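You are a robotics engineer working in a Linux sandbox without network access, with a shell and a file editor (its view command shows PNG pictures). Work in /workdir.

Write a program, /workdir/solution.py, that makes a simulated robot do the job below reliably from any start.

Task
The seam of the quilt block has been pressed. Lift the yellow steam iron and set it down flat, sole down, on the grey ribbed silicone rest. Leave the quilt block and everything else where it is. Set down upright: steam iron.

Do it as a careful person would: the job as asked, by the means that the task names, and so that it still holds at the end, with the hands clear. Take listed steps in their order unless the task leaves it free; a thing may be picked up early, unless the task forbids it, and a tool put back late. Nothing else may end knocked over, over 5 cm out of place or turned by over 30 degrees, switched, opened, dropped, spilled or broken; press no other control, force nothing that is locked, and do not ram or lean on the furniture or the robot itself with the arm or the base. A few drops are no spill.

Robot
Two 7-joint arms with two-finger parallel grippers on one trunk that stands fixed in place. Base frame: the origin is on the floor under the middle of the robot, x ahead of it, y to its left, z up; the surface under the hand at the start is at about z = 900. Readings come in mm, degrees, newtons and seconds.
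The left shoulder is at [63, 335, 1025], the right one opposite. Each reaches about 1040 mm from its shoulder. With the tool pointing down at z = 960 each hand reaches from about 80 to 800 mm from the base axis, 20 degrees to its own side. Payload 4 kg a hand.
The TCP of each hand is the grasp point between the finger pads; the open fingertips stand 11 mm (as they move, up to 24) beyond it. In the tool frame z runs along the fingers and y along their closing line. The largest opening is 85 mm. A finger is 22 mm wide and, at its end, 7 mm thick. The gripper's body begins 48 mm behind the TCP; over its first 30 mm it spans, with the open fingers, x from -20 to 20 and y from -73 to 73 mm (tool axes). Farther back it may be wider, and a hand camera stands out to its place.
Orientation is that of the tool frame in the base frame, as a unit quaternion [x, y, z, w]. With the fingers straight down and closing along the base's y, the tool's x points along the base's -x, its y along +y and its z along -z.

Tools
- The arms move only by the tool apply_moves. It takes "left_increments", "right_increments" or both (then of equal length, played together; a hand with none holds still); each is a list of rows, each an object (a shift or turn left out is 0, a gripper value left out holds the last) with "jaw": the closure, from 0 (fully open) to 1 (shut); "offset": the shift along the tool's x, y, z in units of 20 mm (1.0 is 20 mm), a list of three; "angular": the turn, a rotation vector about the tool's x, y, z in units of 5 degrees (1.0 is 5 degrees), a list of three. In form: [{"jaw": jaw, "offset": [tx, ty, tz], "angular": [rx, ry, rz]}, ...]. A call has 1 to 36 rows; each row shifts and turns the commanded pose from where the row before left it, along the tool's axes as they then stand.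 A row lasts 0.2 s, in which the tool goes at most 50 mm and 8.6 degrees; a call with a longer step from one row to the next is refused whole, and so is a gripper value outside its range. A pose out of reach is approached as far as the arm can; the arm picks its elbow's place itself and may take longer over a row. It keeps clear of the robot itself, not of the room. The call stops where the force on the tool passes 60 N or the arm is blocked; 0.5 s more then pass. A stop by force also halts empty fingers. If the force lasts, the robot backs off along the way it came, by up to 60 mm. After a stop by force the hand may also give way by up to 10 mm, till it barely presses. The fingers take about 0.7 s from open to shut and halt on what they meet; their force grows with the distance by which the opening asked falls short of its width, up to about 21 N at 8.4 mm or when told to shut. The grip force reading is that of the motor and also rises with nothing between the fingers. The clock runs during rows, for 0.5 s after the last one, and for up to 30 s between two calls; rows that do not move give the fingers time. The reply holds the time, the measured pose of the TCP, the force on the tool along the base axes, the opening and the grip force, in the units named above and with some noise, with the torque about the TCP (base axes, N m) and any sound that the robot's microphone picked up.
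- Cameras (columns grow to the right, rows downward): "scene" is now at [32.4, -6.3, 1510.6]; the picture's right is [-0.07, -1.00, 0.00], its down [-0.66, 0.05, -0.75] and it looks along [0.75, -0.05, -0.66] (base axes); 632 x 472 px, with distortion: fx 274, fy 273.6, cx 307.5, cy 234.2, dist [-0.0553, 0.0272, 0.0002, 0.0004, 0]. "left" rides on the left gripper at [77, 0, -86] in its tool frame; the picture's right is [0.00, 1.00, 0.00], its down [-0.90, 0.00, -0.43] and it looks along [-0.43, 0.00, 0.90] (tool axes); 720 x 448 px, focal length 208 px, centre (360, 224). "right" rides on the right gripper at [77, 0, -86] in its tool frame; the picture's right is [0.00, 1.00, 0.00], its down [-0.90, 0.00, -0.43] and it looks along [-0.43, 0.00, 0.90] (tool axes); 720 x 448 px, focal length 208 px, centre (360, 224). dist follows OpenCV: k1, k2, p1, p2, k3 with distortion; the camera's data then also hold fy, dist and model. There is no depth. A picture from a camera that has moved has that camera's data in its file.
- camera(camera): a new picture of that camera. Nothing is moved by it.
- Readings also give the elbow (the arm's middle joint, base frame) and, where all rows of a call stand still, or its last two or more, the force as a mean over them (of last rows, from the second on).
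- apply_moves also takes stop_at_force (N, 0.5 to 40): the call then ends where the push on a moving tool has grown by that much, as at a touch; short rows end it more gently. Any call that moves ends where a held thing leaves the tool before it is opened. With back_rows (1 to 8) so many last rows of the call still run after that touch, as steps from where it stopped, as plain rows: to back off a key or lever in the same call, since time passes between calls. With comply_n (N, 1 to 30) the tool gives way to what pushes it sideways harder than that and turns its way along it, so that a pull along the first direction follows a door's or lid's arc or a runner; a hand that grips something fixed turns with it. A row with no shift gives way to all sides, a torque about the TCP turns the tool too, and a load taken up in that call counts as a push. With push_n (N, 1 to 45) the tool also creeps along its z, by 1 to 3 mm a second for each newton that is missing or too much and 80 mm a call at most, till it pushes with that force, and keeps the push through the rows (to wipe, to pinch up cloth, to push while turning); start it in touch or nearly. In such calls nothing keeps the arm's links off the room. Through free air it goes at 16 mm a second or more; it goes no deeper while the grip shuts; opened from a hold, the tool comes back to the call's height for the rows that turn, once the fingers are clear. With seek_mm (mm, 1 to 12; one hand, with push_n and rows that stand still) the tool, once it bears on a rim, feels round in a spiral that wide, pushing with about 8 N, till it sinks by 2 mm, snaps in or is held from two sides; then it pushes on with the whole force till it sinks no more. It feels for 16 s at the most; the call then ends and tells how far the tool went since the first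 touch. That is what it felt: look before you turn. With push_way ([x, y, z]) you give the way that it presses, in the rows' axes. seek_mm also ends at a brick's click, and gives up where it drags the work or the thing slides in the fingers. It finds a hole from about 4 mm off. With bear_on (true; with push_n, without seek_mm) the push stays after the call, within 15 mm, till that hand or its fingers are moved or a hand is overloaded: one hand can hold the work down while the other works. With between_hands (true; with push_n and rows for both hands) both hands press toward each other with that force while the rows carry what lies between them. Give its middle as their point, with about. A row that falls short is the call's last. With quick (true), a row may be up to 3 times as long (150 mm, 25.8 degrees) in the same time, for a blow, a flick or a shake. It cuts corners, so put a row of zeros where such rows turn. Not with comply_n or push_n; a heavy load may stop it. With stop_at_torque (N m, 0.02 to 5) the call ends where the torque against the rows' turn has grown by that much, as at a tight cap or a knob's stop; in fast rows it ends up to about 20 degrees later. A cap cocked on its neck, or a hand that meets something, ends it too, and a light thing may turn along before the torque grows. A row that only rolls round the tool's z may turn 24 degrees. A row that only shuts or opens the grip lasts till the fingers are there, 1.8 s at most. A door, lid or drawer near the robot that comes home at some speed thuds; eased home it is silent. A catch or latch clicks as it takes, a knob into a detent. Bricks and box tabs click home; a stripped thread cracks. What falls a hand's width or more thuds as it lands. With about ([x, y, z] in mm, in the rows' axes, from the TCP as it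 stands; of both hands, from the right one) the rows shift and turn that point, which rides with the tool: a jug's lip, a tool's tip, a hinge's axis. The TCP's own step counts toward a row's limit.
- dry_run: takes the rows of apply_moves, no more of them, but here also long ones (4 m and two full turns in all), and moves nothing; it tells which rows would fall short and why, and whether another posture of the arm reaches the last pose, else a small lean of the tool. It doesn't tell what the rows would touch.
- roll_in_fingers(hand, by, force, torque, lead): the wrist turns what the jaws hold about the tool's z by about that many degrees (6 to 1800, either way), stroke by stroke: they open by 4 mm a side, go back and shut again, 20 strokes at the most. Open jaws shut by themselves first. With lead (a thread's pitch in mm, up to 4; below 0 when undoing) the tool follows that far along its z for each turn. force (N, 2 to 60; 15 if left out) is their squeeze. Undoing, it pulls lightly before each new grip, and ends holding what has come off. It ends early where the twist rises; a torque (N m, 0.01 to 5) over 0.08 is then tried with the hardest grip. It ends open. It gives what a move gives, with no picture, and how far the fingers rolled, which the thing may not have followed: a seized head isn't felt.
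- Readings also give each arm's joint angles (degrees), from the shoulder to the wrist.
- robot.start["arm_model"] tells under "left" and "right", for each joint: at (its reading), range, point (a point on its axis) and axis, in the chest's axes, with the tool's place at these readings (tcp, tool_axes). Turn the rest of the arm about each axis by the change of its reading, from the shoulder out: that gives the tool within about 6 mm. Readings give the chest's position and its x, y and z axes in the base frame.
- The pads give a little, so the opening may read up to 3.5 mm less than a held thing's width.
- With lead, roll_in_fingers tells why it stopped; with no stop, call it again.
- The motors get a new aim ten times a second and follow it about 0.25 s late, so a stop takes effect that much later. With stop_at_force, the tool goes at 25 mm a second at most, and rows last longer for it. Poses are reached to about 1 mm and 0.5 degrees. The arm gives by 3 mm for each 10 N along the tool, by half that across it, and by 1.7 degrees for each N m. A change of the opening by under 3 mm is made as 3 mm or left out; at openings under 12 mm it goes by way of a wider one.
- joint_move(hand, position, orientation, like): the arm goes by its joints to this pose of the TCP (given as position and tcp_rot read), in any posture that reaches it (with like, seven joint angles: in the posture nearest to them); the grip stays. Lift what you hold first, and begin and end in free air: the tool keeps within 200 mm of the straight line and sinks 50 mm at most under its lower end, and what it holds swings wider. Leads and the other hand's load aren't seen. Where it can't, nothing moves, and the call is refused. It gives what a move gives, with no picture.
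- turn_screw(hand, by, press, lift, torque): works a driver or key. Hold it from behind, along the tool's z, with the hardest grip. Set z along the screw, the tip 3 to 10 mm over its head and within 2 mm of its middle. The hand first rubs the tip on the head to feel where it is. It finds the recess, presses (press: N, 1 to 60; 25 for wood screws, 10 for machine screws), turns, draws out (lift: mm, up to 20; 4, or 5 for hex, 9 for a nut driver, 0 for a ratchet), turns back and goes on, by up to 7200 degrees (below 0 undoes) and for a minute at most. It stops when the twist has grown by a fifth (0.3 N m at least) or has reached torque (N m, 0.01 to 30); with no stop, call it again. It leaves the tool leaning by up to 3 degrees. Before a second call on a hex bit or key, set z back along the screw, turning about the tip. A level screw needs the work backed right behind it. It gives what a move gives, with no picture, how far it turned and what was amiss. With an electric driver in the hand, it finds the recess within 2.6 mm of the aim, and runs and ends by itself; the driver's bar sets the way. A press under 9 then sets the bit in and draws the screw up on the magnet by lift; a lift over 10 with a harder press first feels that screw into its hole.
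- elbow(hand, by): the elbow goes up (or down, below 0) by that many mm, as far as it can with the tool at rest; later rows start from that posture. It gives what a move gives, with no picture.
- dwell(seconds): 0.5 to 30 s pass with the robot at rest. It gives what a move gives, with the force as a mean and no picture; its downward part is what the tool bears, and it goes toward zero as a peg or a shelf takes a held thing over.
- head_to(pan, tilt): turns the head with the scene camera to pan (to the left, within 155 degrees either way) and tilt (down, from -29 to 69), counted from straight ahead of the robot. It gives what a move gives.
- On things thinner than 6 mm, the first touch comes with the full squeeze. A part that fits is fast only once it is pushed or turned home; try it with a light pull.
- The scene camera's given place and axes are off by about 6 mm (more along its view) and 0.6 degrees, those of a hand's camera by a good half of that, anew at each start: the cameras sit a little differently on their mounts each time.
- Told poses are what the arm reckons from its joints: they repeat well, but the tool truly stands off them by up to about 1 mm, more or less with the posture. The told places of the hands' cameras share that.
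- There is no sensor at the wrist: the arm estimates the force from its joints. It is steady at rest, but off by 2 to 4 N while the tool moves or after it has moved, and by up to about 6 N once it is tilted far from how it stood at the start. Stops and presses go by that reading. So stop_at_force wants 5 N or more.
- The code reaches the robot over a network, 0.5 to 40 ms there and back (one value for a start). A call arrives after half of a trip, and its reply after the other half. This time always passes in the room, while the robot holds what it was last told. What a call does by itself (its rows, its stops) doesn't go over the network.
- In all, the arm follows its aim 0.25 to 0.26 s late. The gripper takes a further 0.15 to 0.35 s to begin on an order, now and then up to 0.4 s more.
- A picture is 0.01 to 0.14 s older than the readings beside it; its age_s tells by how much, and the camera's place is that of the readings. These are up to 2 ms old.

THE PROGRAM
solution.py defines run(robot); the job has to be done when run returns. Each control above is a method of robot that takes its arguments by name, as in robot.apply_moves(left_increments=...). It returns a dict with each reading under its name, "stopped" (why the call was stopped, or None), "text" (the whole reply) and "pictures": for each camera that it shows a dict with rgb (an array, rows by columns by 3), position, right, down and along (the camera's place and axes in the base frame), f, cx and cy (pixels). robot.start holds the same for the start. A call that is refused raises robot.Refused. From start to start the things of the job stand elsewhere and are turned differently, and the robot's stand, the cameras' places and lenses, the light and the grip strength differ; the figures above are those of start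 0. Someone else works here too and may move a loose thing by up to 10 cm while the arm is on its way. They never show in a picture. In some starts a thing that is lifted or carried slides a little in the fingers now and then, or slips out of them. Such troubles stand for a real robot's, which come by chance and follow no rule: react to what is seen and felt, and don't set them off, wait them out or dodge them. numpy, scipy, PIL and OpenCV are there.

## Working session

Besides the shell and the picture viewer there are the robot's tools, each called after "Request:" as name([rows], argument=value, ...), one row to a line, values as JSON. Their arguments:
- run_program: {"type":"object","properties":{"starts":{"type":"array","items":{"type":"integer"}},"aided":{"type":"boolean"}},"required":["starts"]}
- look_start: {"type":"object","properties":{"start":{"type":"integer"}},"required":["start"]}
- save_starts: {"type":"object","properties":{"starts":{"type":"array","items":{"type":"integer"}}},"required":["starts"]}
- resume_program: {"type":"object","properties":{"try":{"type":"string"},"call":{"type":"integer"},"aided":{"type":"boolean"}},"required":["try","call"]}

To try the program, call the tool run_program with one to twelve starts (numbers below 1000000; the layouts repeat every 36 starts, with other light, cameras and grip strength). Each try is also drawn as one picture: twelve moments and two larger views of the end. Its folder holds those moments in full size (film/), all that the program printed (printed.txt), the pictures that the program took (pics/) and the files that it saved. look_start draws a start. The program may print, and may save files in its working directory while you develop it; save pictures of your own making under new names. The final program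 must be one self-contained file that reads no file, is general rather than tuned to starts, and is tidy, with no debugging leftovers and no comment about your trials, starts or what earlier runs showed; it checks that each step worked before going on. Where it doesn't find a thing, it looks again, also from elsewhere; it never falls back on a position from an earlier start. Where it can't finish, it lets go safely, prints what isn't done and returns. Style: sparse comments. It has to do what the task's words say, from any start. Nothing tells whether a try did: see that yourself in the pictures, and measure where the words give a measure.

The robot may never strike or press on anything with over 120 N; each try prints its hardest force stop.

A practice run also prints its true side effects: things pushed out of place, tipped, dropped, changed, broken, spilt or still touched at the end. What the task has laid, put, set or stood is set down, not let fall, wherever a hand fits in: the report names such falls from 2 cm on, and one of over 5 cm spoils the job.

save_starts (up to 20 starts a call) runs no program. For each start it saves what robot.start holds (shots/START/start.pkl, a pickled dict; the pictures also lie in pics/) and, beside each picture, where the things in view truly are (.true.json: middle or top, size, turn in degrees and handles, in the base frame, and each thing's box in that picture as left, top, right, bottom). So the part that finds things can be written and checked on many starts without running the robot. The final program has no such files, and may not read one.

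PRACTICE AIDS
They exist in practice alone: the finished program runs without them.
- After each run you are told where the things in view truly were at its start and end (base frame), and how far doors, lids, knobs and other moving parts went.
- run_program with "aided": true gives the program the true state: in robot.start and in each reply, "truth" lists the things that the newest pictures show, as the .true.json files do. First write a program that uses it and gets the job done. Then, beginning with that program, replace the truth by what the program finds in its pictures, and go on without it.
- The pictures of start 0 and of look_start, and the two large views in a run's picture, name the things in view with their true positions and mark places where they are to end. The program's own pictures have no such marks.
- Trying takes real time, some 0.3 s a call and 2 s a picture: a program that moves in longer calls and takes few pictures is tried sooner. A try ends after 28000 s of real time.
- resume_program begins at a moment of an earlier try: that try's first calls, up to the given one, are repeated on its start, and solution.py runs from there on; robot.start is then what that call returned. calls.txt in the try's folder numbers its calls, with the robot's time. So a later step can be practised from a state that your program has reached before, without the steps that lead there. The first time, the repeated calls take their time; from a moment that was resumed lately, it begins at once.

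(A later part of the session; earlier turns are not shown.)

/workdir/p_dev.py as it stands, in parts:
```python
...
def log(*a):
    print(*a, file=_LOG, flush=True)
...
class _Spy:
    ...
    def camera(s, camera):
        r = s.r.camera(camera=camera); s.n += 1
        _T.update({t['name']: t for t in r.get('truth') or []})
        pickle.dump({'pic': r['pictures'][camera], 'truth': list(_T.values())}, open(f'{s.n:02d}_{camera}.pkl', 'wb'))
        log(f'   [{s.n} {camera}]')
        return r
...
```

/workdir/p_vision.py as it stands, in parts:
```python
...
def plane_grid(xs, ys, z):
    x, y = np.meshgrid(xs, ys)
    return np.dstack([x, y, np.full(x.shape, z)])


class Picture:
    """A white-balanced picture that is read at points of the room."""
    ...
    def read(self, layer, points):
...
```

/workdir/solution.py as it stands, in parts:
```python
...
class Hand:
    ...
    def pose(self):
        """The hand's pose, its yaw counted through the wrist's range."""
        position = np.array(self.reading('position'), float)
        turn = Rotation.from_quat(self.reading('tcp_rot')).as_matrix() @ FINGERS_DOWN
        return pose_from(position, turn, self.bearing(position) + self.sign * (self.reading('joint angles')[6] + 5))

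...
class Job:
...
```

View /workdir/pics/ba1.png

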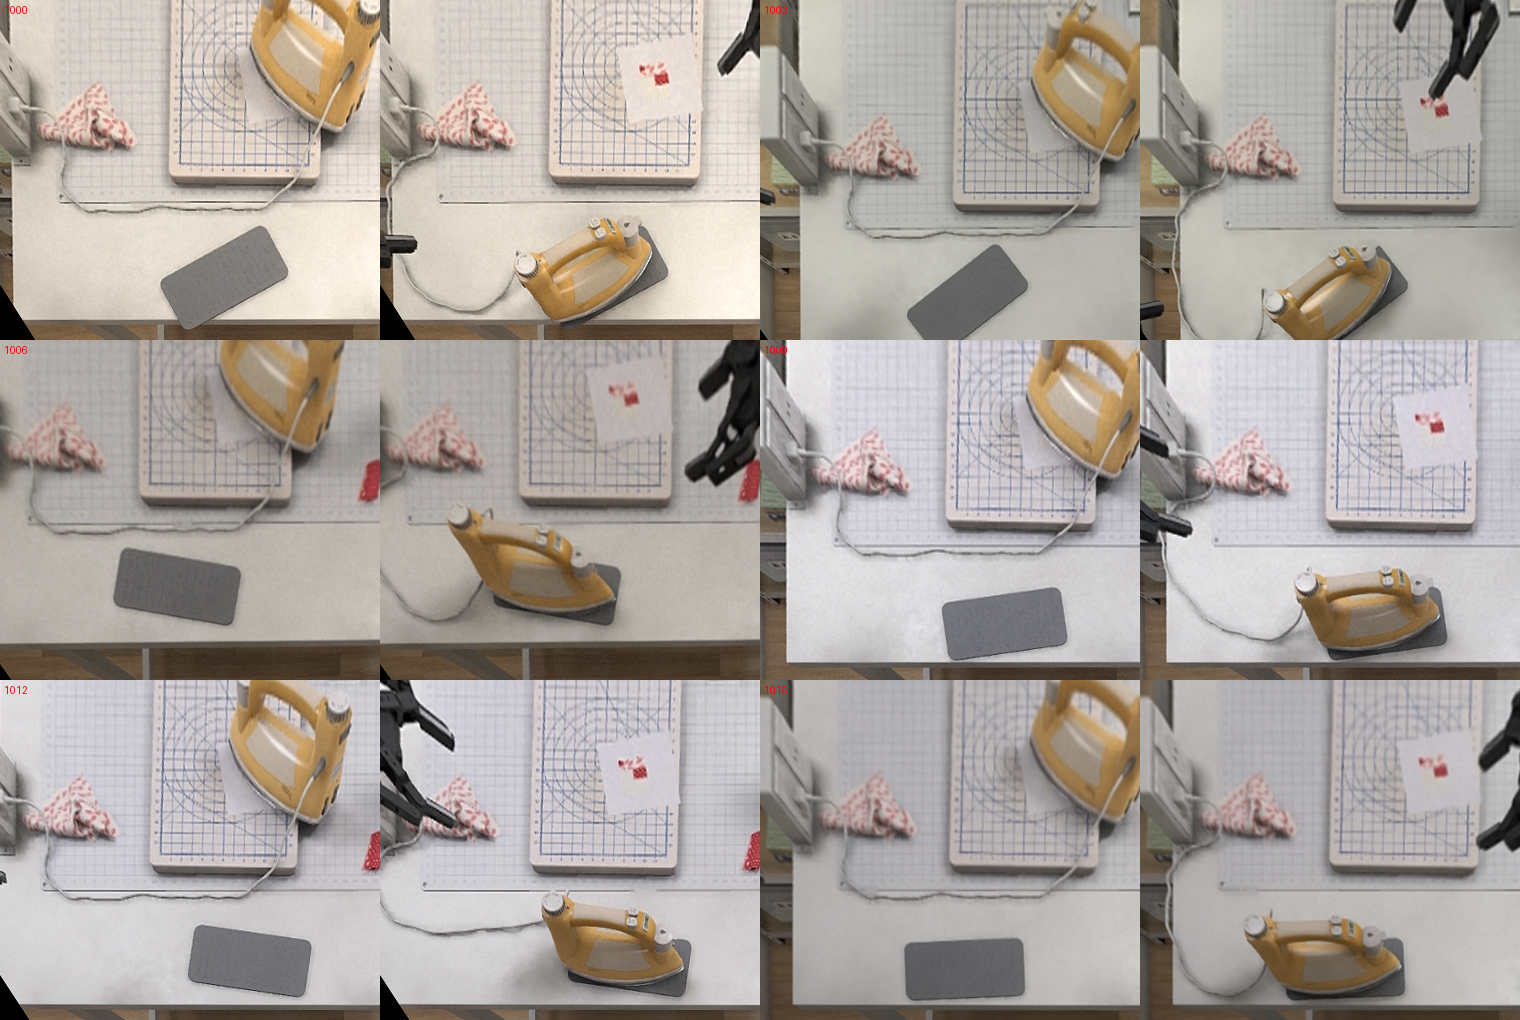

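View /workdir/pics/ba2.png

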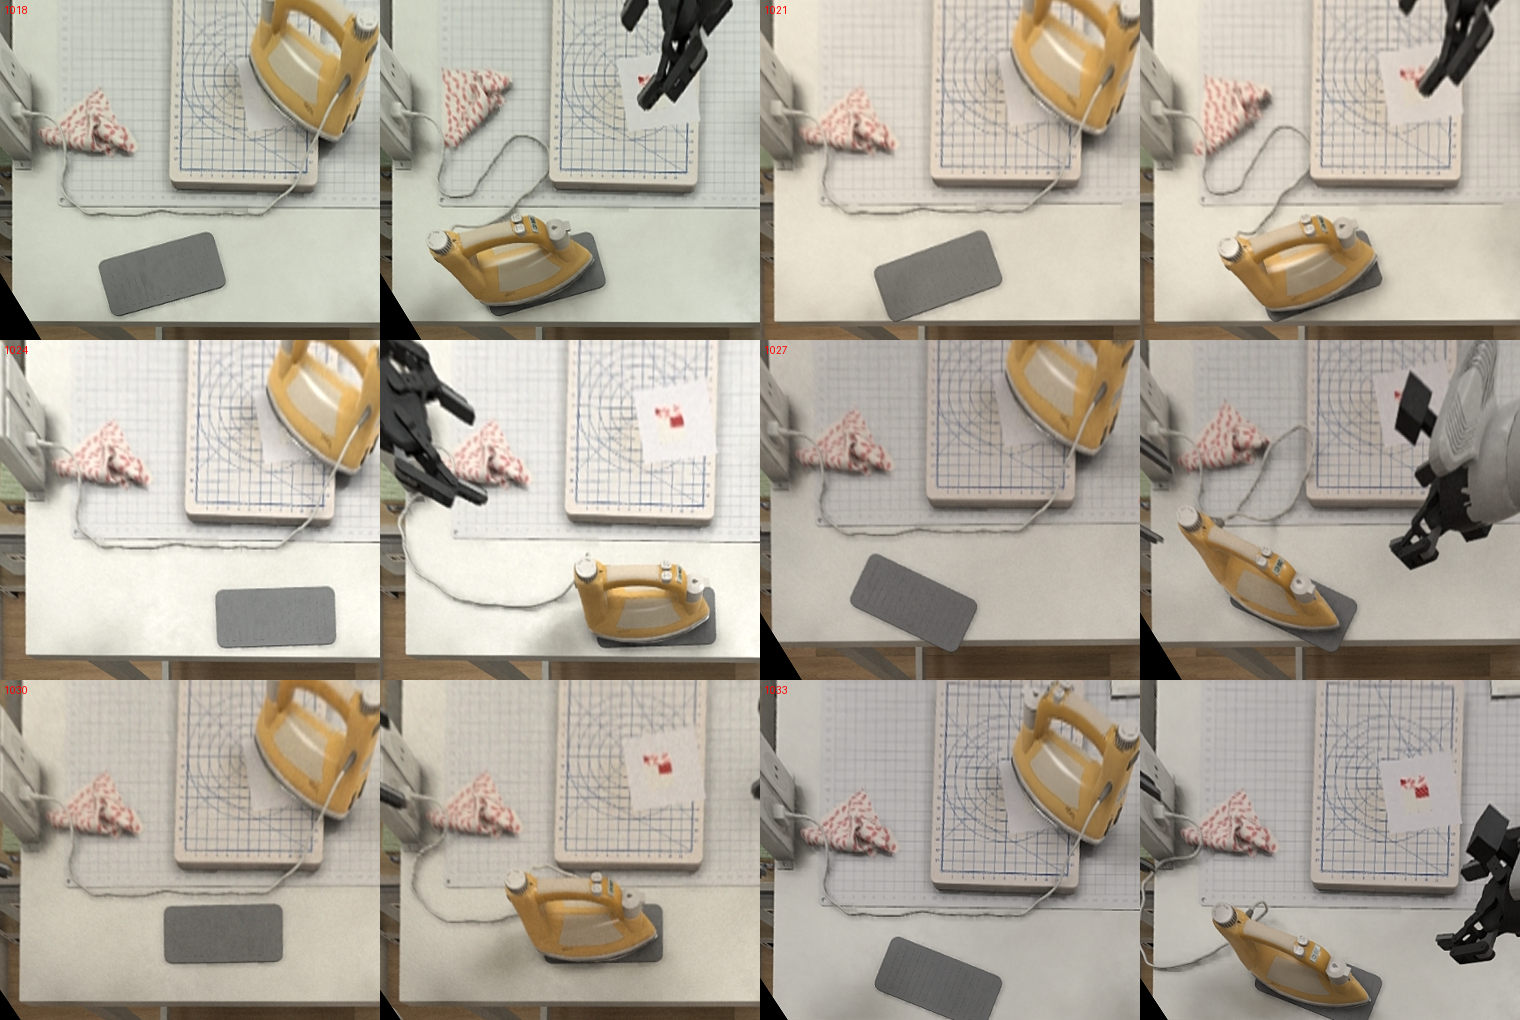

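```bash
cd /workdir; cat build.sh; echo ----; cat p_dev.py; echo ----; cat p_film.py; echo ----; cat cordfilm.py; echo ----; cat moved.py; echo ----; cat sm.sh lg.sh; ls shots | tr '\n' ' '
```

```text
#!/bin/bash
cd /workdir
if [ "$1" = dev ]; then cat p_vision.py p_hand.py p_job.py p_dev.py > solution.py
else cat p_vision.py p_hand.py p_job.py | grep -v '#DEBUG' > solution.py; fi
python -m py_compile solution.py && wc -l solution.py
----


import pickle
np.set_printoptions(suppress=True, linewidth=200)
_T = {}; _S = []
_LOG = open('log.txt', 'w')
def log(*a):
    print(*a, file=_LOG, flush=True)
def log_move(h, miss, last):
    r = h.readings; bad = np.abs(miss).max() > 6 or r['stopped']
    if last or bad:
        why = [l for l in r['text'].split('\n') if 'reach' in l]
        log('  move', h.side, r['time'], h.pose().round(0), ('miss ' + str(miss.round(0))) * bool(bad), 'F', h.reading('wrist_force'), 'w', h.reading('grip_width'), 'q', np.round(h.reading('joint angles')[:3]), r['stopped'] or '', *why)
def _true():
    t = _T['steam iron']; c = np.array(t['centre'], float); p = np.r_[c, t['yaw'], 0, 0]
    if t['tilt'] > 0:
        d = np.array(t['handles'][0]) - c; u = heading(p[3])
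        p[4] = np.degrees(np.arctan2(-d @ u, d[2])) - 30; p[5] = np.degrees(np.arcsin(d @ [-u[1], u[0], 0] / 58))
    p[:3] = c + turn_of(p) @ (GRIP - [0, 0, 71]); return p
def err(iron, rest):
    o = ''
    if iron is not None and 'steam iron' in _T:
        p = _true(); d = iron - p; d[:3] = turn_of(p).T @ d[:3]; o += f" ironerr {d.round(1)} tilt {_T['steam iron']['tilt']}"
    if rest is not None and 'silicone iron rest' in _T:
        t = _T['silicone iron rest']; o += f" resterr {np.r_[rest[:2] - t['centre'][:2], wrap(rest[2] - t['yaw'] - 90, 180)].round(1)}"
    return o
class _Spy:
    def __init__(s, r): s.r = r; s.n = 0; _S.append(s)
    def __getattr__(s, n): return getattr(s.r, n)
    def camera(s, camera):
        r = s.r.camera(camera=camera); s.n += 1
        _T.update({t['name']: t for t in r.get('truth') or []})
        pickle.dump({'pic': r['pictures'][camera], 'truth': list(_T.values())}, open(f'{s.n:02d}_{camera}.pkl', 'wb'))
        log(f'   [{s.n} {camera}]')
        return r
_run = run
def run(robot):
    _run(_Spy(robot))
    robot.apply_moves(left_increments=[{'offset': [0, 0, -2]}] * 4)
    _S[0].camera('scene')
----


_ch = Job.check_hold
def _check(self, hand):
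    _ch(self, hand)
    p = hand.pose()
    if p[3] < -45 and p[1] > -150 and hand is self.right:
        d = self.robot.r.camera(camera='left')
        t = {t['name']: t['centre'] for t in d.get('truth') or [] if 'centre' in t}
        _check.n += 1
        pickle.dump({'pic': d['pictures']['left'], 'pose': p, 't': t}, open(f'film_{_check.n:02d}.pk', 'wb'))
        log('  FILM', p.round(0), t.get('leaf print cotton'))
_check.n = 0
Job.check_hold = _check
----
import sys,pickle,glob,numpy as np,cv2
exec(open('p_vision.py').read().replace("log(","(lambda *a:0)("))
from PIL import Image
rows=[]
for run in sys.argv[1:]:
    ims=[]
    for f in sorted(glob.glob(f'runs/{run}/film_*.pk'))[-9:]:
        d=pickle.load(open(f,'rb'));p=Picture(d['pic'])
        xs=np.arange(950,280,-2.6);ys=np.arange(560,-20,-2.6)
        im=p.read(d['pic']['rgb'],plane_grid(xs,ys,903.0).transpose(1,0,2)).copy()
        cv2.putText(im,f"{run[-7:]} {d['pose'][0]:.0f},{d['pose'][1]:.0f}",(2,12),0,.4,(255,0,0));ims.append(im)
    ims=ims[-7:];ims=[ims[0]*0]*(7-len(ims))+ims;rows.append(np.hstack(ims))
Image.fromarray(np.vstack(rows)).save('pics/a.png')
----
import pickle,glob,sys,numpy as np
for run in sys.argv[1:]:
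    first={};last={}
    for f in sorted(glob.glob(f'runs/{run}/*.pkl')):
        for t in pickle.load(open(f,'rb'))['truth']:
            first.setdefault(t['name'],t);last[t['name']]=t
    o=[]
    for n in first:
        if n.startswith('iron') or n=='steam iron' or 'centre' not in first[n]: continue
        d=np.subtract(last[n]['centre'],first[n]['centre']);dy=(last[n].get('yaw') or 0)-(first[n].get('yaw') or 0)
        if np.abs(d).max()>1.5 or 1.5<abs(dy)<358: o.append(f"{n} {d[:2]} {dy}")
    b=last.get('started quilt block')
    print(run,o,'| block',None if b is None else (first['started quilt block']['centre'],b['centre']))
----
#!/bin/bash
for d in runs/$1_start*; do echo "== $d"; ./lg.sh ${d#runs/} | grep -E "${2:-PICK|INTERR|LIGHT|UNTW|check|lies|miss}" | grep -v 'stopped in row' | sed -E 's/array//g; s/\[[0-9]+ (scene|left|right)\]//g; s/ +/ /g' | cut -c1-130; done
python moved.py $(cd runs; ls -d $1_*) | grep -v '\[\] |'
#!/bin/bash
# compact log: lg.sh run [from] [to]
sed -E 's/ miss \[[-0. 1]*\]//; s/ +/ /g; s/\[ /[/g; s/\.( |\])/\1/g; s/\(right hand\).*//; s/\(left hand\).*//' runs/$1/log.txt | awk '/^ \[[0-9]/{printf "%s",$0;next}{print}' | cut -c1-190 | sed -n "${2:-1},${3:-999}p"
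0 1 10 11 12 13 14 15 16 17 18 19 2 20 21 22 23 24 25 26 27 28 29 3 30 31 32 33 34 35 4 5 6 7 8 9 
```

```bash
cd /workdir; cat > tab2.py <<'EOF'
import json,glob
for s in range(36):
    fs=glob.glob(f'shots/{s}/**/*.true.json',recursive=True)
    things={}
    for f in fs:
        d=json.load(open(f))
        L=d if isinstance(d,list) else d.get('things',d)
        for t in L: things[t['name']]=t
    if s==0: print(list(things)); print(things['steam iron']); print(things.get('leaf print cotton')); print(things.get('iron cord')); print(things.get('iron plug'))
    def g(n):
        t=things.get(n)
        if not t: return '-'
        p=t.get('middle') or t.get('top')
        return f"{p[0]:.0f},{p[1]:.0f} {t.get('turn','')}"
    print(s,'| iron',g('steam iron'),'| rest',g('silicone iron rest'),'| plug',g('iron plug'),'| cotton',g('leaf print cotton'), '| board', g('pressing board'))
EOF
python3 tab2.py
```

```text
['steam iron', 'silicone iron rest', 'iron heat dial', 'checked fabric strip', 'flowered fabric strip', 'dotted fabric strip', 'iron cord']
{'name': 'steam iron', 'centre': [891.0, -90.0, 997.0], 'size': [302.0, 129.0, 142.0], 'yaw': 52.0, 'tilt': 0, 'foot_top_z': [925.0, 1068.0], 'handles': [[870.0, -116.0, 1055.0]], 'box': [208, 338, 333, 407]}
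None
{'name': 'iron cord', 'centre': [669.0, 215.0, 921.0], 'corners': [[800.0, 528.0, 955.0], [649.0, 479.0, 906.0], [673.0, -84.0, 932.0], [765.0, -154.0, 1016.0]], 'top_z': 1016.0, 'box': [290, 279, 520, 315]}
NoneTraceback (most recent call last):
  File "/workdir/tab2.py", line 15, in <module>
    print(s,'| iron',g('steam iron'),'| rest',g('silicone iron rest'),'| plug',g('iron plug'),'| cotton',g('leaf print cotton'), '| board', g('pressing board'))
                     ~^^^^^^^^^^^^^^
  File "/workdir/tab2.py", line 14, in g
    return f"{p[0]:.0f},{p[1]:.0f} {t.get('turn','')}"
              ~^^^
TypeError: 'NoneType' object is not subscriptable
```

```bash
cd /workdir; sed -i "s/p=t.get('middle') or t.get('top')/p=t.get('centre')/; s/t.get('turn','')/t.get('yaw','')/" tab2.py; python3 tab2.py | tail -36; python3 moved.py $(cd runs; ls -d 02[3-8]_*) | cut -c1-150 | grep -v '\[\] |'; ls -d runs/*/film_01.pk
```

```text
0 | iron 891,-90 52.0 | rest 493,36 -173.0 | plug - | cotton - | board -
1 | iron 841,-140 52.0 | rest 395,35 -172.0 | plug - | cotton - | board -
2 | iron 791,-140 52.0 | rest 361,33 -9.0 | plug - | cotton - | board -
3 | iron 841,-90 52.0 | rest 420,32 165.0 | plug - | cotton - | board -
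4 | iron 841,-40 52.0 | rest 410,30 -8.0 | plug - | cotton - | board -
5 | iron 841,-140 52.0 | rest 388,-177 1.0 | plug - | cotton - | board -
6 | iron 841,-140 52.0 | rest 418,181 27.0 | plug - | cotton - | board -
7 | iron 841,-140 52.0 | rest 389,142 -178.0 | plug - | cotton 766,369  | board -
8 | iron 891,-90 52.0 | rest 418,327 172.0 | plug - | cotton - | board -
9 | iron 841,-90 52.0 | rest 380,218 176.0 | plug - | cotton - | board -
10 | iron 841,-90 52.0 | rest 419,250 16.0 | plug - | cotton - | board -
11 | iron 891,-90 52.0 | rest 473,65 17.0 | plug - | cotton - | board -
12 | iron 791,-90 52.0 | rest 398,97 3.0 | plug - | cotton - | board -
13 | iron 841,-90 52.0 | rest 410,214 -161.0 | plug - | cotton - | board -
14 | iron 891,-90 52.0 | rest 436,37 167.0 | plug - | cotton - | board -
15 | iron 891,-90 52.0 | rest 449,26 -164.0 | plug - | cotton - | board -
16 | iron 841,-140 52.0 | rest 398,-47 2.0 | plug - | cotton - | board -
17 | iron 841,-140 52.0 | rest 407,71 -145.0 | plug - | cotton 766,369  | board -
18 | iron 841,-90 52.0 | rest 462,257 -10.0 | plug - | cotton - | board -
19 | iron 891,-90 52.0 | rest 443,267 -26.0 | plug - | cotton - | board -
20 | iron 841,-140 52.0 | rest 430,92 20.0 | plug - | cotton - | board -
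21 | iron 891,-90 52.0 | rest 475,211 -13.0 | plug - | cotton - | board -
22 | iron 841,-90 52.0 | rest 469,108 1.0 | plug - | cotton - | board -
23 | iron 841,-140 52.0 | rest 390,-138 -176.0 | plug - | cotton - | board -
24 | iron 841,-140 52.0 | rest 385,-123 -179.0 | plug - | cotton - | board -
25 | iron 791,-90 52.0 | rest 347,210 -21.0 | plug - | cotton - | board -
26 | iron 791,-40 52.0 | rest 376,259 11.0 | plug - | cotton - | board -
27 | iron 841,-140 52.0 | rest 450,157 171.0 | plug - | cotton - | board -
28 | iron 841,-90 52.0 | rest 401,96 -152.0 | plug - | cotton - | board -
29 | iron 791,-90 52.0 | rest 367,-123 -180.0 | plug - | cotton - | board -
30 | iron 791,-90 52.0 | rest 364,221 -22.0 | plug - | cotton - | board -
31 | iron 791,-140 52.0 | rest 355,145 -143.0 | plug - | cotton - | board -
32 | iron 791,-140 52.0 | rest 394,86 8.0 | plug - | cotton - | board -
33 | iron 841,-140 52.0 | rest 411,211 6.0 | plug - | cotton 766,369  | board -
34 | iron 891,-40 52.0 | rest 484,195 -11.0 | plug - | cotton - | board -
35 | iron 891,-90 52.0 | rest 441,184 15.0 | plug - | cotton - | board -
023_start61 ['silicone iron rest [-8.  2.] 3.0'] | block ([802.0, -41.0, 926.0], [803.0, -40.0, 926.0])
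023_start62 ['silicone iron rest [-2.  1.] 0.0'] | block ([802.0, 9.0, 926.0], [802.0, 9.0, 926.0])
023_start71 ['sewn centre patches [ 16. 188.] 0', 'started quilt block [ 10. 181.] 0'] | block ([902.0, -41.0, 926.0], [912.0, 140.0, 926.0])
024_start36 ['sewn centre patches [-2.  1.] 0', 'started quilt block [-2.  2.] 0'] | block ([902.0, -41.0, 926.0], [900.0, -39.0, 926.0])
024_start54 ['leaf print cotton [19. 36.] 0'] | block ([852.0, -41.0, 926.0], [852.0, -41.0, 926.0])
025_start55 ['leaf print cotton [39.  8.] 0'] | block ([902.0, -41.0, 926.0], [902.0, -41.0, 926.0])
026_start55 ['leaf print cotton [37.  8.] 0'] | block ([902.0, -41.0, 926.0], [902.0, -41.0, 926.0])
028_start116 ['leaf print cotton [23. 14.] 0'] | block ([902.0, -41.0, 926.0], [902.0, -41.0, 926.0])
runs/026_start54/film_01.pk
runs/026_start55/film_01.pk
runs/026_start80/film_01.pk
```

```bash
cd /workdir; cp solution.py solution_029.py; cp p_job.py p_job_v6.py; diff <(cat p_vision.py p_hand.py p_job.py | grep -v '#DEBUG') solution.py && echo same; python3 cordfilm.py 026_start54 026_start55 026_start80; cat p_exp.py | head -60
```

```text
same


def run(robot):
    robot = _Spy(robot); job = Job(robot); hands = (job.left, job.right)
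    for h in hands: job.stand_by(h)
    job.look_for_rest(hands)
    iron = job.look_for('iron', search_iron, hands)
    hand = job.pick(iron); job.origin = g = hand.pose()
    if not (job.lift(hand) and job.swing(hand)): return
    home = hand.pose(); job.held_iron(hand); z, roll = home[2], home[5]
    job.left.travel(np.r_[g[0] - 330, g[1] + 640, 1180, -90, 45, -15])
    for k, (route, gx, gy, yaw) in enumerate(TRIALS):
        goal = hand.within_reach(hand.leaning([g[0] - gx, g[1] + gy, z], yaw, roll), True)
        L = lambda x, y, a=-98: hand.leaning([x, y, z], a, roll)
        way = {'diag': [L(goal[0] + 40, goal[1] - 20, yaw)], 'near': [L(goal[0], home[1] + 100, -90)],
               'far': [L(home[0], goal[1])], 'mid': [L(home[0], home[1] + 200), L(goal[0] + 20, home[1] + 300, -90)],
               }[route]
        if not hand.carry(way + [goal]): break
        log('TRIAL', k, route, goal.round(0)); job.left.picture()
        if not hand.carry([L(home[0] - 20, goal[1] - 150), home]): break
    hand.carry([hand.leaning([g[0] - 330, g[1] - 50, z], -90, roll)]); job.let_go(hand)
```

View /workdir/pics/a.png

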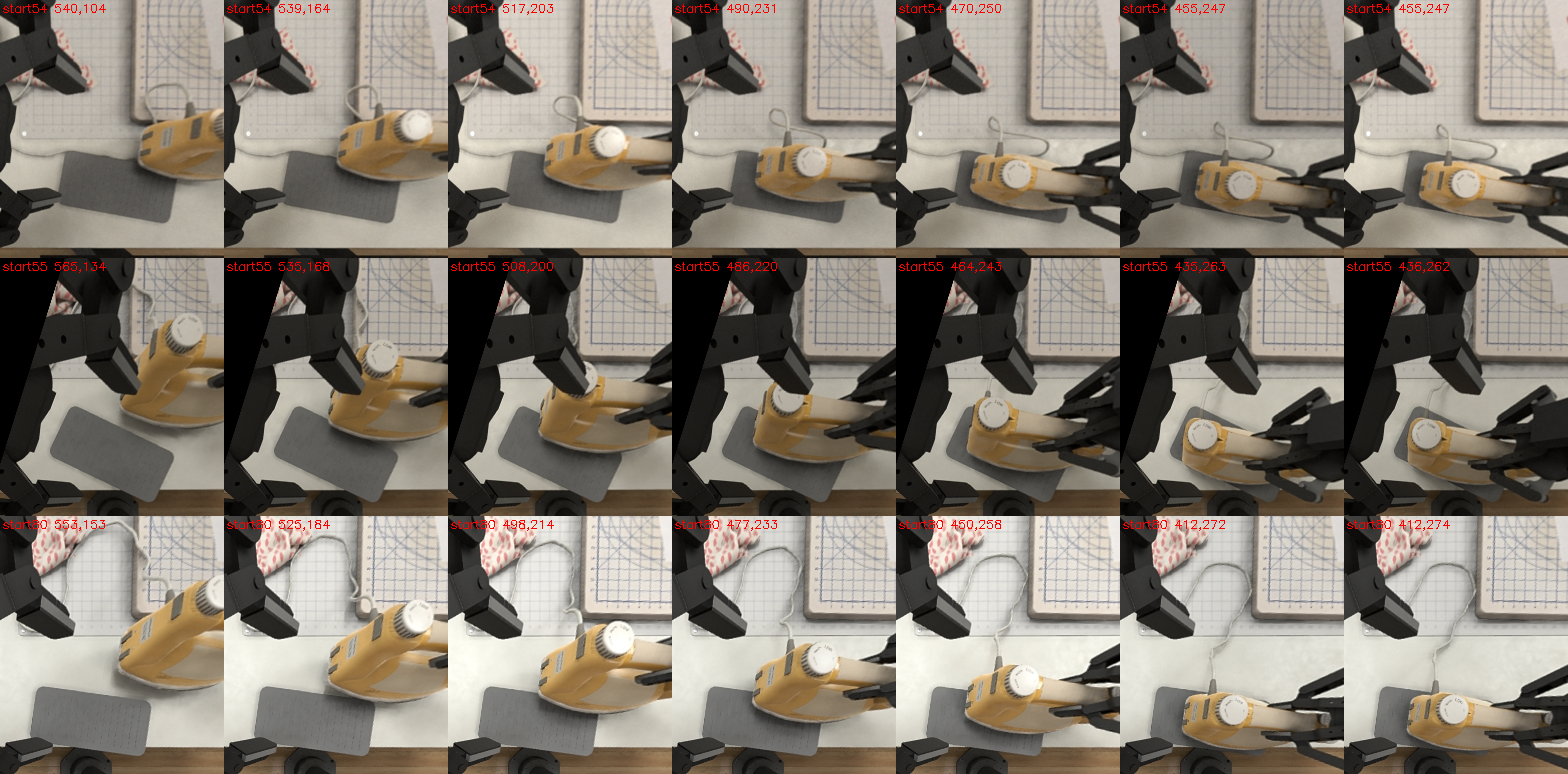

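```bash
cd /workdir; cat > p_film.py <<'EOF'


_ch = Job.check_hold
def _check(self, hand):
    _ch(self, hand)
    p = hand.pose()
    if p[3] < -45 and hand is self.right and np.linalg.norm((p - _check.last)[:3]) > 45:
        _check.last = p
        d = self.robot.r.camera(camera='scene')
        t = {t['name']: t for t in d.get('truth') or [] if 'centre' in t}
        _check.n += 1
        pickle.dump({'pic': d['pictures']['scene'], 'pose': p, 't': t, 'origin': self.origin}, open(f'film_{_check.n:02d}.pk', 'wb'))
        log('  FILM', p.round(0), t.get('iron cord', {}).get('corners'))
_check.n = 0
_check.last = np.zeros(6)
Job.check_hold = _check
EOF
cat > cordfilm.py <<'EOF'
import sys,pickle,glob,numpy as np,cv2
exec(open('p_vision.py').read().replace("log(","(lambda *a:0)("))
from PIL import Image
rows=[]; N=7
for run in sys.argv[1:]:
    ims=[]; fs=sorted(glob.glob(f'runs/{run}/film_*.pk'))
    fs=[fs[i] for i in np.unique(np.linspace(min(1,len(fs)-1),len(fs)-1,N-1).round().astype(int))]
    ds=[pickle.load(open(f,'rb')) for f in fs]
    e=pickle.load(open(sorted(glob.glob(f'runs/{run}/*_scene.pkl'))[-1],'rb')); ds.append({**ds[-1],'pic':e['pic']})
    for d in ds:
        p=Picture(d['pic']); o=d['origin']
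        xs=o[0]+np.arange(110,-520,-3.2);ys=o[1]+np.arange(760,40,-3.2)
        im=p.read(d['pic']['rgb'],plane_grid(xs,ys,903.0).transpose(1,0,2)).copy()
        im=np.clip((im/np.percentile(im,92))**1.6*240,0,255).astype(np.uint8)
        cv2.putText(im,f"{run[9:]} {d['pose'][0]:.0f},{d['pose'][1]:.0f},{d['pose'][2]:.0f}",(2,12),0,.4,(255,0,0));ims.append(im)
    ims=[ims[0]*0]*(N-len(ims))+ims;rows.append(np.hstack(ims))
Image.fromarray(np.vstack(rows)).save('pics/a.png')
EOF
./build.sh dev; cat p_film.py >> solution.py
```

```text
870 solution.py
```

Request:
run_program(starts=[1018,1021,1027,1033,1006,8], aided=true)

```text
start 1018: the program ran to its end; ended at 141 s after 101 calls; force stops 0; side effects: none; picture: runs/030_start1018/film.png
truly, at the start (base frame, mm): steam iron middle [841.0, -90.0, 997.0], turned 52.0 degrees; silicone iron rest middle [419.0, 250.0, 903.0], turned 16.0 degrees; iron cord middle [619.0, 215.0, 921.0]; iron heat dial middle [764.0, -187.0, 1073.0], turned to 0.0 degrees (shut 0.0, open 210.0)
truly, at the end (base frame, mm): steam iron middle [415.0, 264.0, 977.0], turned -74.0 degrees; silicone iron rest middle [419.0, 250.0, 903.0], turned 16.0 degrees; iron filler lid middle [440.0, 176.0, 1012.0], turned to -0.0 degrees (shut 0.0, open 88.0); iron steam button middle [433.0, 241.0, 1042.0], slid to -0.0 (shut 0.0, open 4.0); iron spray button middle [412.0, 235.0, 1042.0], slid to -0.0 (shut 0.0, open 4.0); iron heat dial middle [381.0, 383.0, 1053.0], turned to 0.0 degrees (shut 0.0, open 210.0); sewn centre patches middle [833.0, -31.0, 926.0], its own corners [[799.0, -5.0, 926.0], [810.0, -68.0, 926.0], [867.0, -58.0, 926.0], [857.0, 5.0, 926.0]], 100% lying open; started quilt block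 middle [852.0, -41.0, 926.0], its own corners [[750.0, 32.0, 926.0], [779.0, -143.0, 926.0], [954.0, -114.0, 930.0], [925.0, 61.0, 926.0]], 100% lying open; sewn leaf patch middle [876.0, -25.0, 926.0], its own corners [[858.0, 5.0, 926.0], [868.0, -58.0, 926.0], [894.0, -54.0, 926.0], [883.0, 9.0, 926.0]], 100% lying open; pressing board middle [884.0, 40.0, 914.0], turned -91.0 degrees; checked fabric strip middle [683.0, -332.0, 903.0], its own corners [[638.0, -301.0, 903.0], [638.0, -339.0, 903.0], [729.0, -360.0, 903.0], [728.0, -323.0, 903.0]], 100% lying open; flowered fabric strip middle [684.0, -337.0, 904.0], its own corners [[639.0, -307.0, 904.0], [640.0, -344.0, 904.0], [730.0, -365.0, 903.0], [729.0, -328.0, 903.0]], 100% lying open; dotted fabric strip middle [686.0, -340.0, 906.0], its own corners [[637.0, -317.0, 906.0], [642.0, -352.0, 903.0], [735.0, -363.0, 904.0], [729.0, -326.0, 903.0]], 100% lying open; iron cord middle [644.0, 378.0, 919.0]
truly, parts that move: iron heat dial turns from 0 (shut) to 210 (open) degrees: 0 at the start, 0 to 0 on the way, 0 at the end; thread tension dial turns from -90 (shut) to 90 (open) degrees: -0 at the start, -0 to -0 on the way, -0 at the end; presser foot lever turns from 0 (shut) to 50 (open) degrees: 49.4 at the start, 49.4 to 49.4 on the way, 49.4 at the end; iron steam button slides from 0 (shut) to 4 (open) mm: -0 at the start, -0 to -0 on the way, -0 at the end; iron spray button slides from 0 (shut) to 4 (open) mm: -0 at the start, -0 to -0 on the way, -0 at the end; iron filler lid turns from 0 (shut) to 88 (open) degrees: -0 at the start, -0 to -0 on the way, -0 at the end; bobbin cover slides from 0 (shut) to 45 (open) mm: 0 at the start, 0 to 0 on the way, 0 at the end; needle bar slides from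 0 (shut) to 24 (open) mm: 0.1 at the start, 0.1 to 0.1 on the way, 0.1 at the end
The iron stands flat on its rest.

start 1021: the program ran to its end; ended at 107 s after 81 calls; force stops 0; side effects: none; picture: runs/030_start1021/film.png
truly, at the start (base frame, mm): steam iron middle [841.0, -90.0, 997.0], turned 52.0 degrees; silicone iron rest middle [410.0, 214.0, 903.0], turned -161.0 degrees; iron cord middle [619.0, 215.0, 921.0]; iron heat dial middle [764.0, -187.0, 1073.0], turned to 0.0 degrees (shut 0.0, open 210.0); checked fabric strip middle [683.0, -332.0, 903.0], its own corners [[638.0, -301.0, 903.0], [638.0, -339.0, 903.0], [729.0, -360.0, 903.0], [728.0, -323.0, 903.0]], 100% lying open; flowered fabric strip middle [685.0, -337.0, 904.0], its own corners [[639.0, -307.0, 904.0], [640.0, -344.0, 904.0], [730.0, -365.0, 903.0], [729.0, -328.0, 903.0]], 100% lying open; dotted fabric strip middle [686.0, -340.0, 906.0], its own corners [[637.0, -316.0, 906.0], [643.0, -352.0, 903.0], [735.0, -363.0, 904.0], [729.0, -326.0, 903.0]], 100% lying open; iron steam button middle [850.0, -62.0, 1063.0], slid to -0.0 (shut 0.0, open 4.0); pale dotted fabric strip middle [683.0, -417.0, 903.0], its own corners [[630.0, -383.0, 903.0], [628.0, -420.0, 903.0], [737.0, -448.0, 903.0], [738.0, -411.0, 903.0]], 100% lying open; iron spray button middle [866.0, -75.0, 1063.0], slid to -0.0 (shut 0.0, open 4.0); pale flowered fabric strip middle [685.0, -421.0, 904.0], its own corners [[628.0, -394.0, 904.0], [631.0, -431.0, 903.0], [742.0, -445.0, 903.0], [739.0, -408.0, 903.0]], 100% lying open; plain fabric strip middle [686.0, -425.0, 905.0], its own corners [[628.0, -401.0, 907.0], [632.0, -436.0, 903.0], [744.0, -448.0, 903.0], [740.0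, -411.0, 904.0]], 100% lying open
truly, at the end (base frame, mm): steam iron middle [407.0, 208.0, 977.0], turned -70.0 degrees; silicone iron rest middle [410.0, 214.0, 903.0], turned -161.0 degrees; iron filler lid middle [438.0, 122.0, 1012.0], turned to -0.0 degrees (shut 0.0, open 88.0); iron steam button middle [426.0, 186.0, 1042.0], slid to -0.0 (shut 0.0, open 4.0); iron spray button middle [406.0, 179.0, 1042.0], slid to -0.0 (shut 0.0, open 4.0); sewn centre patches middle [833.0, -31.0, 926.0], its own corners [[799.0, -5.0, 926.0], [810.0, -67.0, 926.0], [867.0, -58.0, 926.0], [857.0, 5.0, 926.0]], 100% lying open; iron heat dial middle [365.0, 325.0, 1053.0], turned to 0.0 degrees (shut 0.0, open 210.0); started quilt block middle [852.0, -41.0, 926.0], its own corners [[750.0, 33.0, 926.0], [779.0, -143.0, 926.0], [954.0, -114.0, 930.0], [925.0, 62.0, 926.0]], 100% lying open; sewn leaf patch middle [876.0, -24.0, 926.0], its own corners [[858.0, 5.0, 926.0], [868.0, -58.0, 926.0], [894.0, -54.0, 926.0], [883.0, 9.0, 926.0]], 100% lying open; pressing board middle [884.0, 40.0, 914.0], turned -91.0 degrees; checked fabric strip middle [683.0, -332.0, 903.0], its own corners [[638.0, -301.0, 903.0], [638.0, -339.0, 903.0], [729.0, -360.0, 903.0], [728.0, -323.0, 903.0]], 100% lying open; flowered fabric strip middle [685.0, -337.0, 904.0], its own corners [[639.0, -307.0, 904.0], [640.0, -344.0, 904.0], [730.0, -365.0, 903.0], [729.0, -328.0, 903.0]], 100% lying open; dotted fabric strip middle [686.0, -340.0, 906.0], its own corners [[637.0, -316.0, 906.0], [643.0, -352.0, 903.0], [735.0, -363.0, 904.0], [729.0, -326.0, 903.0]], 100% lying open
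truly, parts that move: iron heat dial turns from 0 (shut) to 210 (open) degrees: 0 at the start, 0 to 0 on the way, 0 at the end; iron steam button slides from 0 (shut) to 4 (open) mm: -0 at the start, -0 to -0 on the way, -0 at the end; iron spray button slides from 0 (shut) to 4 (open) mm: -0 at the start, -0 to -0 on the way, -0 at the end; thread tension dial turns from -90 (shut) to 90 (open) degrees: -0 at the start, -0 to -0 on the way, -0 at the end; presser foot lever turns from 0 (shut) to 50 (open) degrees: 49.4 at the start, 49.4 to 49.4 on the way, 49.4 at the end; iron filler lid turns from 0 (shut) to 88 (open) degrees: -0 at the start, -0 to -0 on the way, -0 at the end; bobbin cover slides from 0 (shut) to 45 (open) mm: 0 at the start, 0 to 0 on the way, 0 at the end
The iron stands flat on its rest.

start 1027: the program ran to its end; ended at 126 s after 101 calls; force stops 0; side effects: none; picture: runs/030_start1027/film.png
truly, at the start (base frame, mm): steam iron middle [891.0, -90.0, 997.0], turned 52.0 degrees; silicone iron rest middle [443.0, 267.0, 903.0], turned -26.0 degrees; iron cord middle [669.0, 215.0, 921.0]
truly, at the end (base frame, mm): steam iron middle [445.0, 284.0, 977.0], turned -116.0 degrees; silicone iron rest middle [443.0, 267.0, 903.0], turned -26.0 degrees; iron heat dial middle [499.0, 395.0, 1053.0], turned to 0.0 degrees (shut 0.0, open 210.0); iron spray button middle [424.0, 264.0, 1042.0], slid to -0.0 (shut 0.0, open 4.0); iron steam button middle [443.0, 255.0, 1042.0], slid to -0.0 (shut 0.0, open 4.0); iron filler lid middle [405.0, 201.0, 1012.0], turned to -0.0 degrees (shut 0.0, open 88.0); iron cord middle [610.0, 549.0, 912.0]
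truly, parts that move: thread tension dial turns from -90 (shut) to 90 (open) degrees: -0 at the start, -0 to -0 on the way, -0 at the end; iron heat dial turns from 0 (shut) to 210 (open) degrees: 0 at the start, 0 to 0 on the way, 0 at the end; iron steam button slides from 0 (shut) to 4 (open) mm: -0 at the start, -0 to -0 on the way, -0 at the end; iron spray button slides from 0 (shut) to 4 (open) mm: -0 at the start, -0 to -0 on the way, -0 at the end; iron filler lid turns from 0 (shut) to 88 (open) degrees: -0 at the start, -0 to -0 on the way, -0 at the end; bobbin cover slides from 0 (shut) to 45 (open) mm: 0 at the start, 0 to 0 on the way, 0 at the end; needle bar slides from 0 (shut) to 24 (open) mm: 0.1 at the start, 0.1 to 0.1 on the way, 0.1 at the end
The iron stands flat on its rest.

start 1033: the program ran to its end; ended at 127 s after 102 calls; force stops 0; side effects: none; picture: runs/030_start1033/film.png
truly, at the start (base frame, mm): steam iron middle [791.0, -90.0, 997.0], turned 52.0 degrees; silicone iron rest middle [347.0, 210.0, 903.0], turned -21.0 degrees; iron cord middle [569.0, 215.0, 921.0]; checked fabric strip middle [633.0, -332.0, 903.0], its own corners [[588.0, -301.0, 903.0], [588.0, -339.0, 903.0], [679.0, -360.0, 903.0], [678.0, -323.0, 903.0]], 100% lying open; flowered fabric strip middle [634.0, -337.0, 904.0], its own corners [[589.0, -307.0, 904.0], [590.0, -344.0, 904.0], [680.0, -365.0, 903.0], [679.0, -328.0, 903.0]], 100% lying open; dotted fabric strip middle [636.0, -340.0, 906.0], its own corners [[587.0, -317.0, 906.0], [592.0, -352.0, 903.0], [685.0, -363.0, 904.0], [679.0, -326.0, 903.0]], 100% lying open
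truly, at the end (base frame, mm): steam iron middle [351.0, 221.0, 977.0], turned -110.0 degrees; silicone iron rest middle [347.0, 210.0, 903.0], turned -21.0 degrees; iron heat dial middle [394.0, 337.0, 1053.0], turned to 0.0 degrees (shut 0.0, open 210.0); iron filler lid middle [320.0, 135.0, 1012.0], turned to -0.0 degrees (shut 0.0, open 88.0); iron steam button middle [352.0, 192.0, 1042.0], slid to -0.0 (shut 0.0, open 4.0); iron spray button middle [332.0, 199.0, 1042.0], slid to -0.0 (shut 0.0, open 4.0); iron cord middle [514.0, 527.0, 914.0]; iron plug middle [700.0, 558.0, 955.0], turned 0.0 degrees; leaf print cotton middle [716.0, 419.0, 912.0], its own corners [[661.0, 376.0, 903.0], [687.0, 305.0, 905.0], [831.0, 403.0, 908.0], [718.0, 563.0, 900.0]], 52% lying open
truly, parts that move: thread tension dial turns from -90 (shut) to 90 (open) degrees: -0 at the start, -0 to -0 on the way, -0 at the end; presser foot lever turns from 0 (shut) to 50 (open) degrees: 49.4 at the start, 49.4 to 49.4 on the way, 49.4 at the end; iron heat dial turns from 0 (shut) to 210 (open) degrees: 0 at the start, 0 to 0 on the way, 0 at the end; iron steam button slides from 0 (shut) to 4 (open) mm: -0 at the start, -0 to -0 on the way, -0 at the end; iron spray button slides from 0 (shut) to 4 (open) mm: -0 at the start, -0 to -0 on the way, -0 at the end; iron filler lid turns from 0 (shut) to 88 (open) degrees: -0 at the start, -0 to -0 on the way, -0 at the end; bobbin cover slides from 0 (shut) to 45 (open) mm: 0 at the start, 0 to 0 on the way, 0 at the end
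The iron stands flat on its rest.

start 1006: the program ran to its end; ended at 139 s after 103 calls; force stops 0; side effects: none; picture: runs/030_start1006/film.png
truly, at the start (base frame, mm): steam iron middle [891.0, -40.0, 997.0], turned 52.0 degrees; silicone iron rest middle [484.0, 195.0, 903.0], turned -11.0 degrees; iron cord middle [669.0, 265.0, 921.0]
truly, at the end (base frame, mm): steam iron middle [483.0, 208.0, 977.0], turned -101.0 degrees; silicone iron rest middle [484.0, 195.0, 903.0], turned -11.0 degrees; iron heat dial middle [506.0, 330.0, 1053.0], turned to 0.0 degrees (shut 0.0, open 210.0); iron filler lid middle [466.0, 118.0, 1012.0], turned to -0.0 degrees (shut 0.0, open 88.0); iron cord middle [574.0, 512.0, 921.0]; iron steam button middle [488.0, 179.0, 1042.0], slid to -0.0 (shut 0.0, open 4.0); iron spray button middle [467.0, 183.0, 1042.0], slid to -0.0 (shut 0.0, open 4.0); iron plug middle [800.0, 608.0, 955.0], turned 0.0 degrees; checked fabric strip middle [733.0, -282.0, 903.0], its own corners [[688.0, -251.0, 903.0], [688.0, -289.0, 903.0], [779.0, -310.0, 903.0], [778.0, -273.0, 903.0]], 100% lying open; flowered fabric strip middle [734.0, -287.0, 904.0], its own corners [[689.0, -257.0, 904.0], [690.0, -294.0, 904.0], [780.0, -315.0, 903.0], [779.0, -278.0, 903.0]], 100% lying open; dotted fabric strip middle [736.0, -290.0, 906.0], its own corners [[687.0, -267.0, 906.0], [692.0, -302.0, 903.0], [785.0, -313.0, 904.0], [779.0, -276.0, 903.0]], 100% lying open; leaf print cotton middle [816.0, 469.0, 912.0], its own corners [[761.0, 426.0, 903.0], [787.0, 355.0, 905.0], [931.0, 453.0, 908.0], [818.0, 613.0, 900.0]], 52% lying open; pale dotted fabric strip middle [733.0, -367.0, 903.0], its own corners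 [[679.0, -333.0, 903.0], [678.0, -370.0, 903.0], [787.0, -399.0, 903.0], [788.0, -361.0, 903.0]], 100% lying open; pale flowered fabric strip middle [735.0, -371.0, 904.0], its own corners [[677.0, -344.0, 904.0], [681.0, -381.0, 903.0], [792.0, -396.0, 903.0], [789.0, -358.0, 903.0]], 100% lying open; plain fabric strip middle [736.0, -375.0, 905.0], its own corners [[678.0, -351.0, 907.0], [682.0, -386.0, 903.0], [794.0, -398.0, 903.0], [790.0, -361.0, 904.0]], 100% lying open; sewn centre patches middle [883.0, 19.0, 926.0], its own corners [[849.0, 45.0, 926.0], [860.0, -18.0, 926.0], [917.0, -8.0, 926.0], [907.0, 55.0, 926.0]], 100% lying open
truly, parts that move: thread tension dial turns from -90 (shut) to 90 (open) degrees: -0 at the start, -0 to -0 on the way, -0 at the end; iron heat dial turns from 0 (shut) to 210 (open) degrees: 0 at the start, 0 to 0 on the way, 0 at the end; iron steam button slides from 0 (shut) to 4 (open) mm: -0 at the start, -0 to -0 on the way, -0 at the end; iron spray button slides from 0 (shut) to 4 (open) mm: -0 at the start, -0 to -0 on the way, -0 at the end; iron filler lid turns from 0 (shut) to 88 (open) degrees: -0 at the start, -0 to -0 on the way, -0 at the end; bobbin cover slides from 0 (shut) to 45 (open) mm: 0 at the start, 0 to 0 on the way, 0 at the end
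The iron stands flat on its rest.

start 8: the program ran to its end; ended at 137 s after 106 calls; force stops 0; side effects: none; picture: runs/030_start8/film.png
truly, at the start (base frame, mm): steam iron middle [891.0, -90.0, 997.0], turned 52.0 degrees; silicone iron rest middle [418.0, 327.0, 903.0], turned 172.0 degrees; iron cord middle [669.0, 215.0, 921.0]; checked fabric strip middle [733.0, -332.0, 903.0], its own corners [[688.0, -301.0, 903.0], [688.0, -339.0, 903.0], [779.0, -360.0, 903.0], [778.0, -323.0, 903.0]], 100% lying open; flowered fabric strip middle [734.0, -337.0, 904.0], its own corners [[689.0, -307.0, 904.0], [690.0, -344.0, 904.0], [780.0, -365.0, 903.0], [779.0, -328.0, 903.0]], 100% lying open; dotted fabric strip middle [736.0, -340.0, 906.0], its own corners [[687.0, -317.0, 906.0], [692.0, -352.0, 903.0], [785.0, -363.0, 904.0], [779.0, -326.0, 903.0]], 100% lying open
truly, at the end (base frame, mm): steam iron middle [417.0, 350.0, 977.0], turned -98.0 degrees; silicone iron rest middle [418.0, 327.0, 903.0], turned 172.0 degrees; iron heat dial middle [435.0, 473.0, 1053.0], turned to 0.0 degrees (shut 0.0, open 210.0); iron filler lid middle [404.0, 259.0, 1012.0], turned to -0.0 degrees (shut 0.0, open 88.0); iron spray button middle [403.0, 325.0, 1042.0], slid to -0.0 (shut 0.0, open 4.0); iron steam button middle [424.0, 322.0, 1042.0], slid to -0.0 (shut 0.0, open 4.0); iron cord middle [679.0, 381.0, 922.0]
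truly, parts that move: thread tension dial turns from -90 (shut) to 90 (open) degrees: -0 at the start, -0 to -0 on the way, -0 at the end; iron heat dial turns from 0 (shut) to 210 (open) degrees: 0 at the start, 0 to 0 on the way, 0 at the end; iron steam button slides from 0 (shut) to 4 (open) mm: -0 at the start, -0 to -0 on the way, -0 at the end; iron filler lid turns from 0 (shut) to 88 (open) degrees: -0 at the start, -0 to -0 on the way, -0 at the end; bobbin cover slides from 0 (shut) to 45 (open) mm: 0 at the start, 0 to 0 on the way, 0 at the end; iron spray button slides from 0 (shut) to 4 (open) mm: -0 at the start, -0 to -0 on the way, -0 at the end; presser foot lever turns from 0 (shut) to 50 (open) degrees: 49.4 at the start, 49.4 to 49.4 on the way, 49.4 at the end
The iron stands flat on its rest.
```

```bash
cd /workdir; python3 cordfilm.py 030_start1018 030_start1021 030_start1027 030_start1033 030_start1006 030_start8; grep FILM runs/030_start1018/log.txt | cut -c1-200; grep FILM runs/030_start1033/log.txt | cut -c1-200
```

```text
  FILM [ 549. -223. 1084.  -52.   18.    2.] None
  FILM [ 523. -265. 1085.  -96.  -11.    0.] None
  FILM [ 521. -266. 1037.  -98.  -28.    6.] None
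  FILM [ 523. -164. 1038.  -98.  -28.    5.] None
  FILM [ 523. -106. 1038.  -98.  -28.    5.] [[750.0, 528.0, 955.0], [570.0, 540.0, 905.0], [599.0, -17.0, 1016.0], [662.0, -12.0, 970.0]]
  FILM [ 522.  -47. 1037.  -98.  -28.    5.] [[750.0, 528.0, 955.0], [567.0, 561.0, 905.0], [598.0, 42.0, 1017.0], [670.0, 48.0, 962.0]]
  FILM [ 522.   12. 1039.  -98.  -28.    5.] [[750.0, 528.0, 955.0], [569.0, 573.0, 905.0], [598.0, 102.0, 1018.0], [680.0, 107.0, 956.0]]
  FILM [ 523.   70. 1037.  -98.  -28.    6.] [[747.0, 204.0, 929.0], [750.0, 528.0, 955.0], [570.0, 574.0, 905.0], [599.0, 159.0, 1016.0]]
  FILM [ 523.  127. 1038.  -98.  -28.    5.] [[878.0, 284.0, 913.0], [750.0, 528.0, 955.0], [611.0, 496.0, 906.0], [599.0, 217.0, 1017.0]]
  FILM [ 522.  187. 1038.  -98.  -28.    5.] [[874.0, 270.0, 908.0], [750.0, 528.0, 955.0], [619.0, 498.0, 906.0], [598.0, 277.0, 1018.0]]
  FILM [ 459.  232. 1036.  -87.  -28.    5.] [[750.0, 528.0, 955.0], [630.0, 503.0, 906.0], [517.0, 335.0, 1016.0], [795.0, 240.0, 910.0]]
  FILM [ 498. -211. 1085.  -48.   20.   -0.] [[700.0, 528.0, 955.0], [552.0, 517.0, 906.0], [466.0, -88.0, 1068.0], [466.0, -88.0, 1068.0]]
  FILM [ 474. -253. 1085.  -84.   -4.   -0.] [[700.0, 528.0, 955.0], [559.0, 503.0, 906.0], [520.0, -138.0, 1071.0], [560.0, -126.0, 1049.0]]
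  FILM [ 452. -233. 1042.  -98.   -6.   -1.] [[700.0, 528.0, 955.0], [549.0, 495.0, 906.0], [524.0, -134.0, 1023.0], [580.0, -126.0, 984.0]]
  FILM [ 453. -175. 1042.  -98.   -6.   -1.] [[700.0, 528.0, 955.0], [525.0, 509.0, 905.0], [526.0, -76.0, 1025.0], [598.0, -66.0, 968.0]]
  FILM [ 452. -117. 1041.  -98.   -6.   -1.] [[700.0, 528.0, 955.0], [520.0, 540.0, 904.0], [525.0, -17.0, 1023.0], [600.0, -14.0, 969.0]]
  FILM [ 453.  -58. 1042.  -98.   -6.   -1.] [[700.0, 528.0, 955.0], [519.0, 565.0, 905.0], [526.0, 42.0, 1024.0], [603.0, 43.0, 970.0]]
  FILM [ 453.    1. 1043.  -98.   -6.   -0.] [[700.0, 528.0, 955.0], [527.0, 590.0, 905.0], [526.0, 100.0, 1024.0], [612.0, 102.0, 964.0]]
  FILM [ 453.   60. 1040.  -98.   -6.   -1.] [[700.0, 528.0, 955.0], [488.0, 597.0, 904.0], [525.0, 159.0, 1023.0], [597.0, 168.0, 965.0]]
  FILM [ 453.  118. 1043.  -98.   -6.   -1.] [[700.0, 528.0, 955.0], [469.0, 603.0, 905.0], [404.0, 425.0, 906.0], [568.0, 216.0, 1003.0]]
  FILM [ 453.  176. 1040.  -98.   -6.   -1.] [[700.0, 528.0, 955.0], [552.0, 629.0, 906.0], [369.0, 490.0, 906.0], [558.0, 273.0, 1008.0]]
  FILM [ 403.  223. 1040.  -97.   -6.   -1.] [[700.0, 494.0, 947.0], [561.0, 638.0, 904.0], [337.0, 515.0, 905.0], [497.0, 322.0, 1013.0]]
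  FILM [ 360.  245. 1037.  -95.   -6.   -1.] [[700.0, 494.0, 947.0], [505.0, 682.0, 876.0], [347.0, 600.0, 911.0], [427.0, 348.0, 1018.0]]
```

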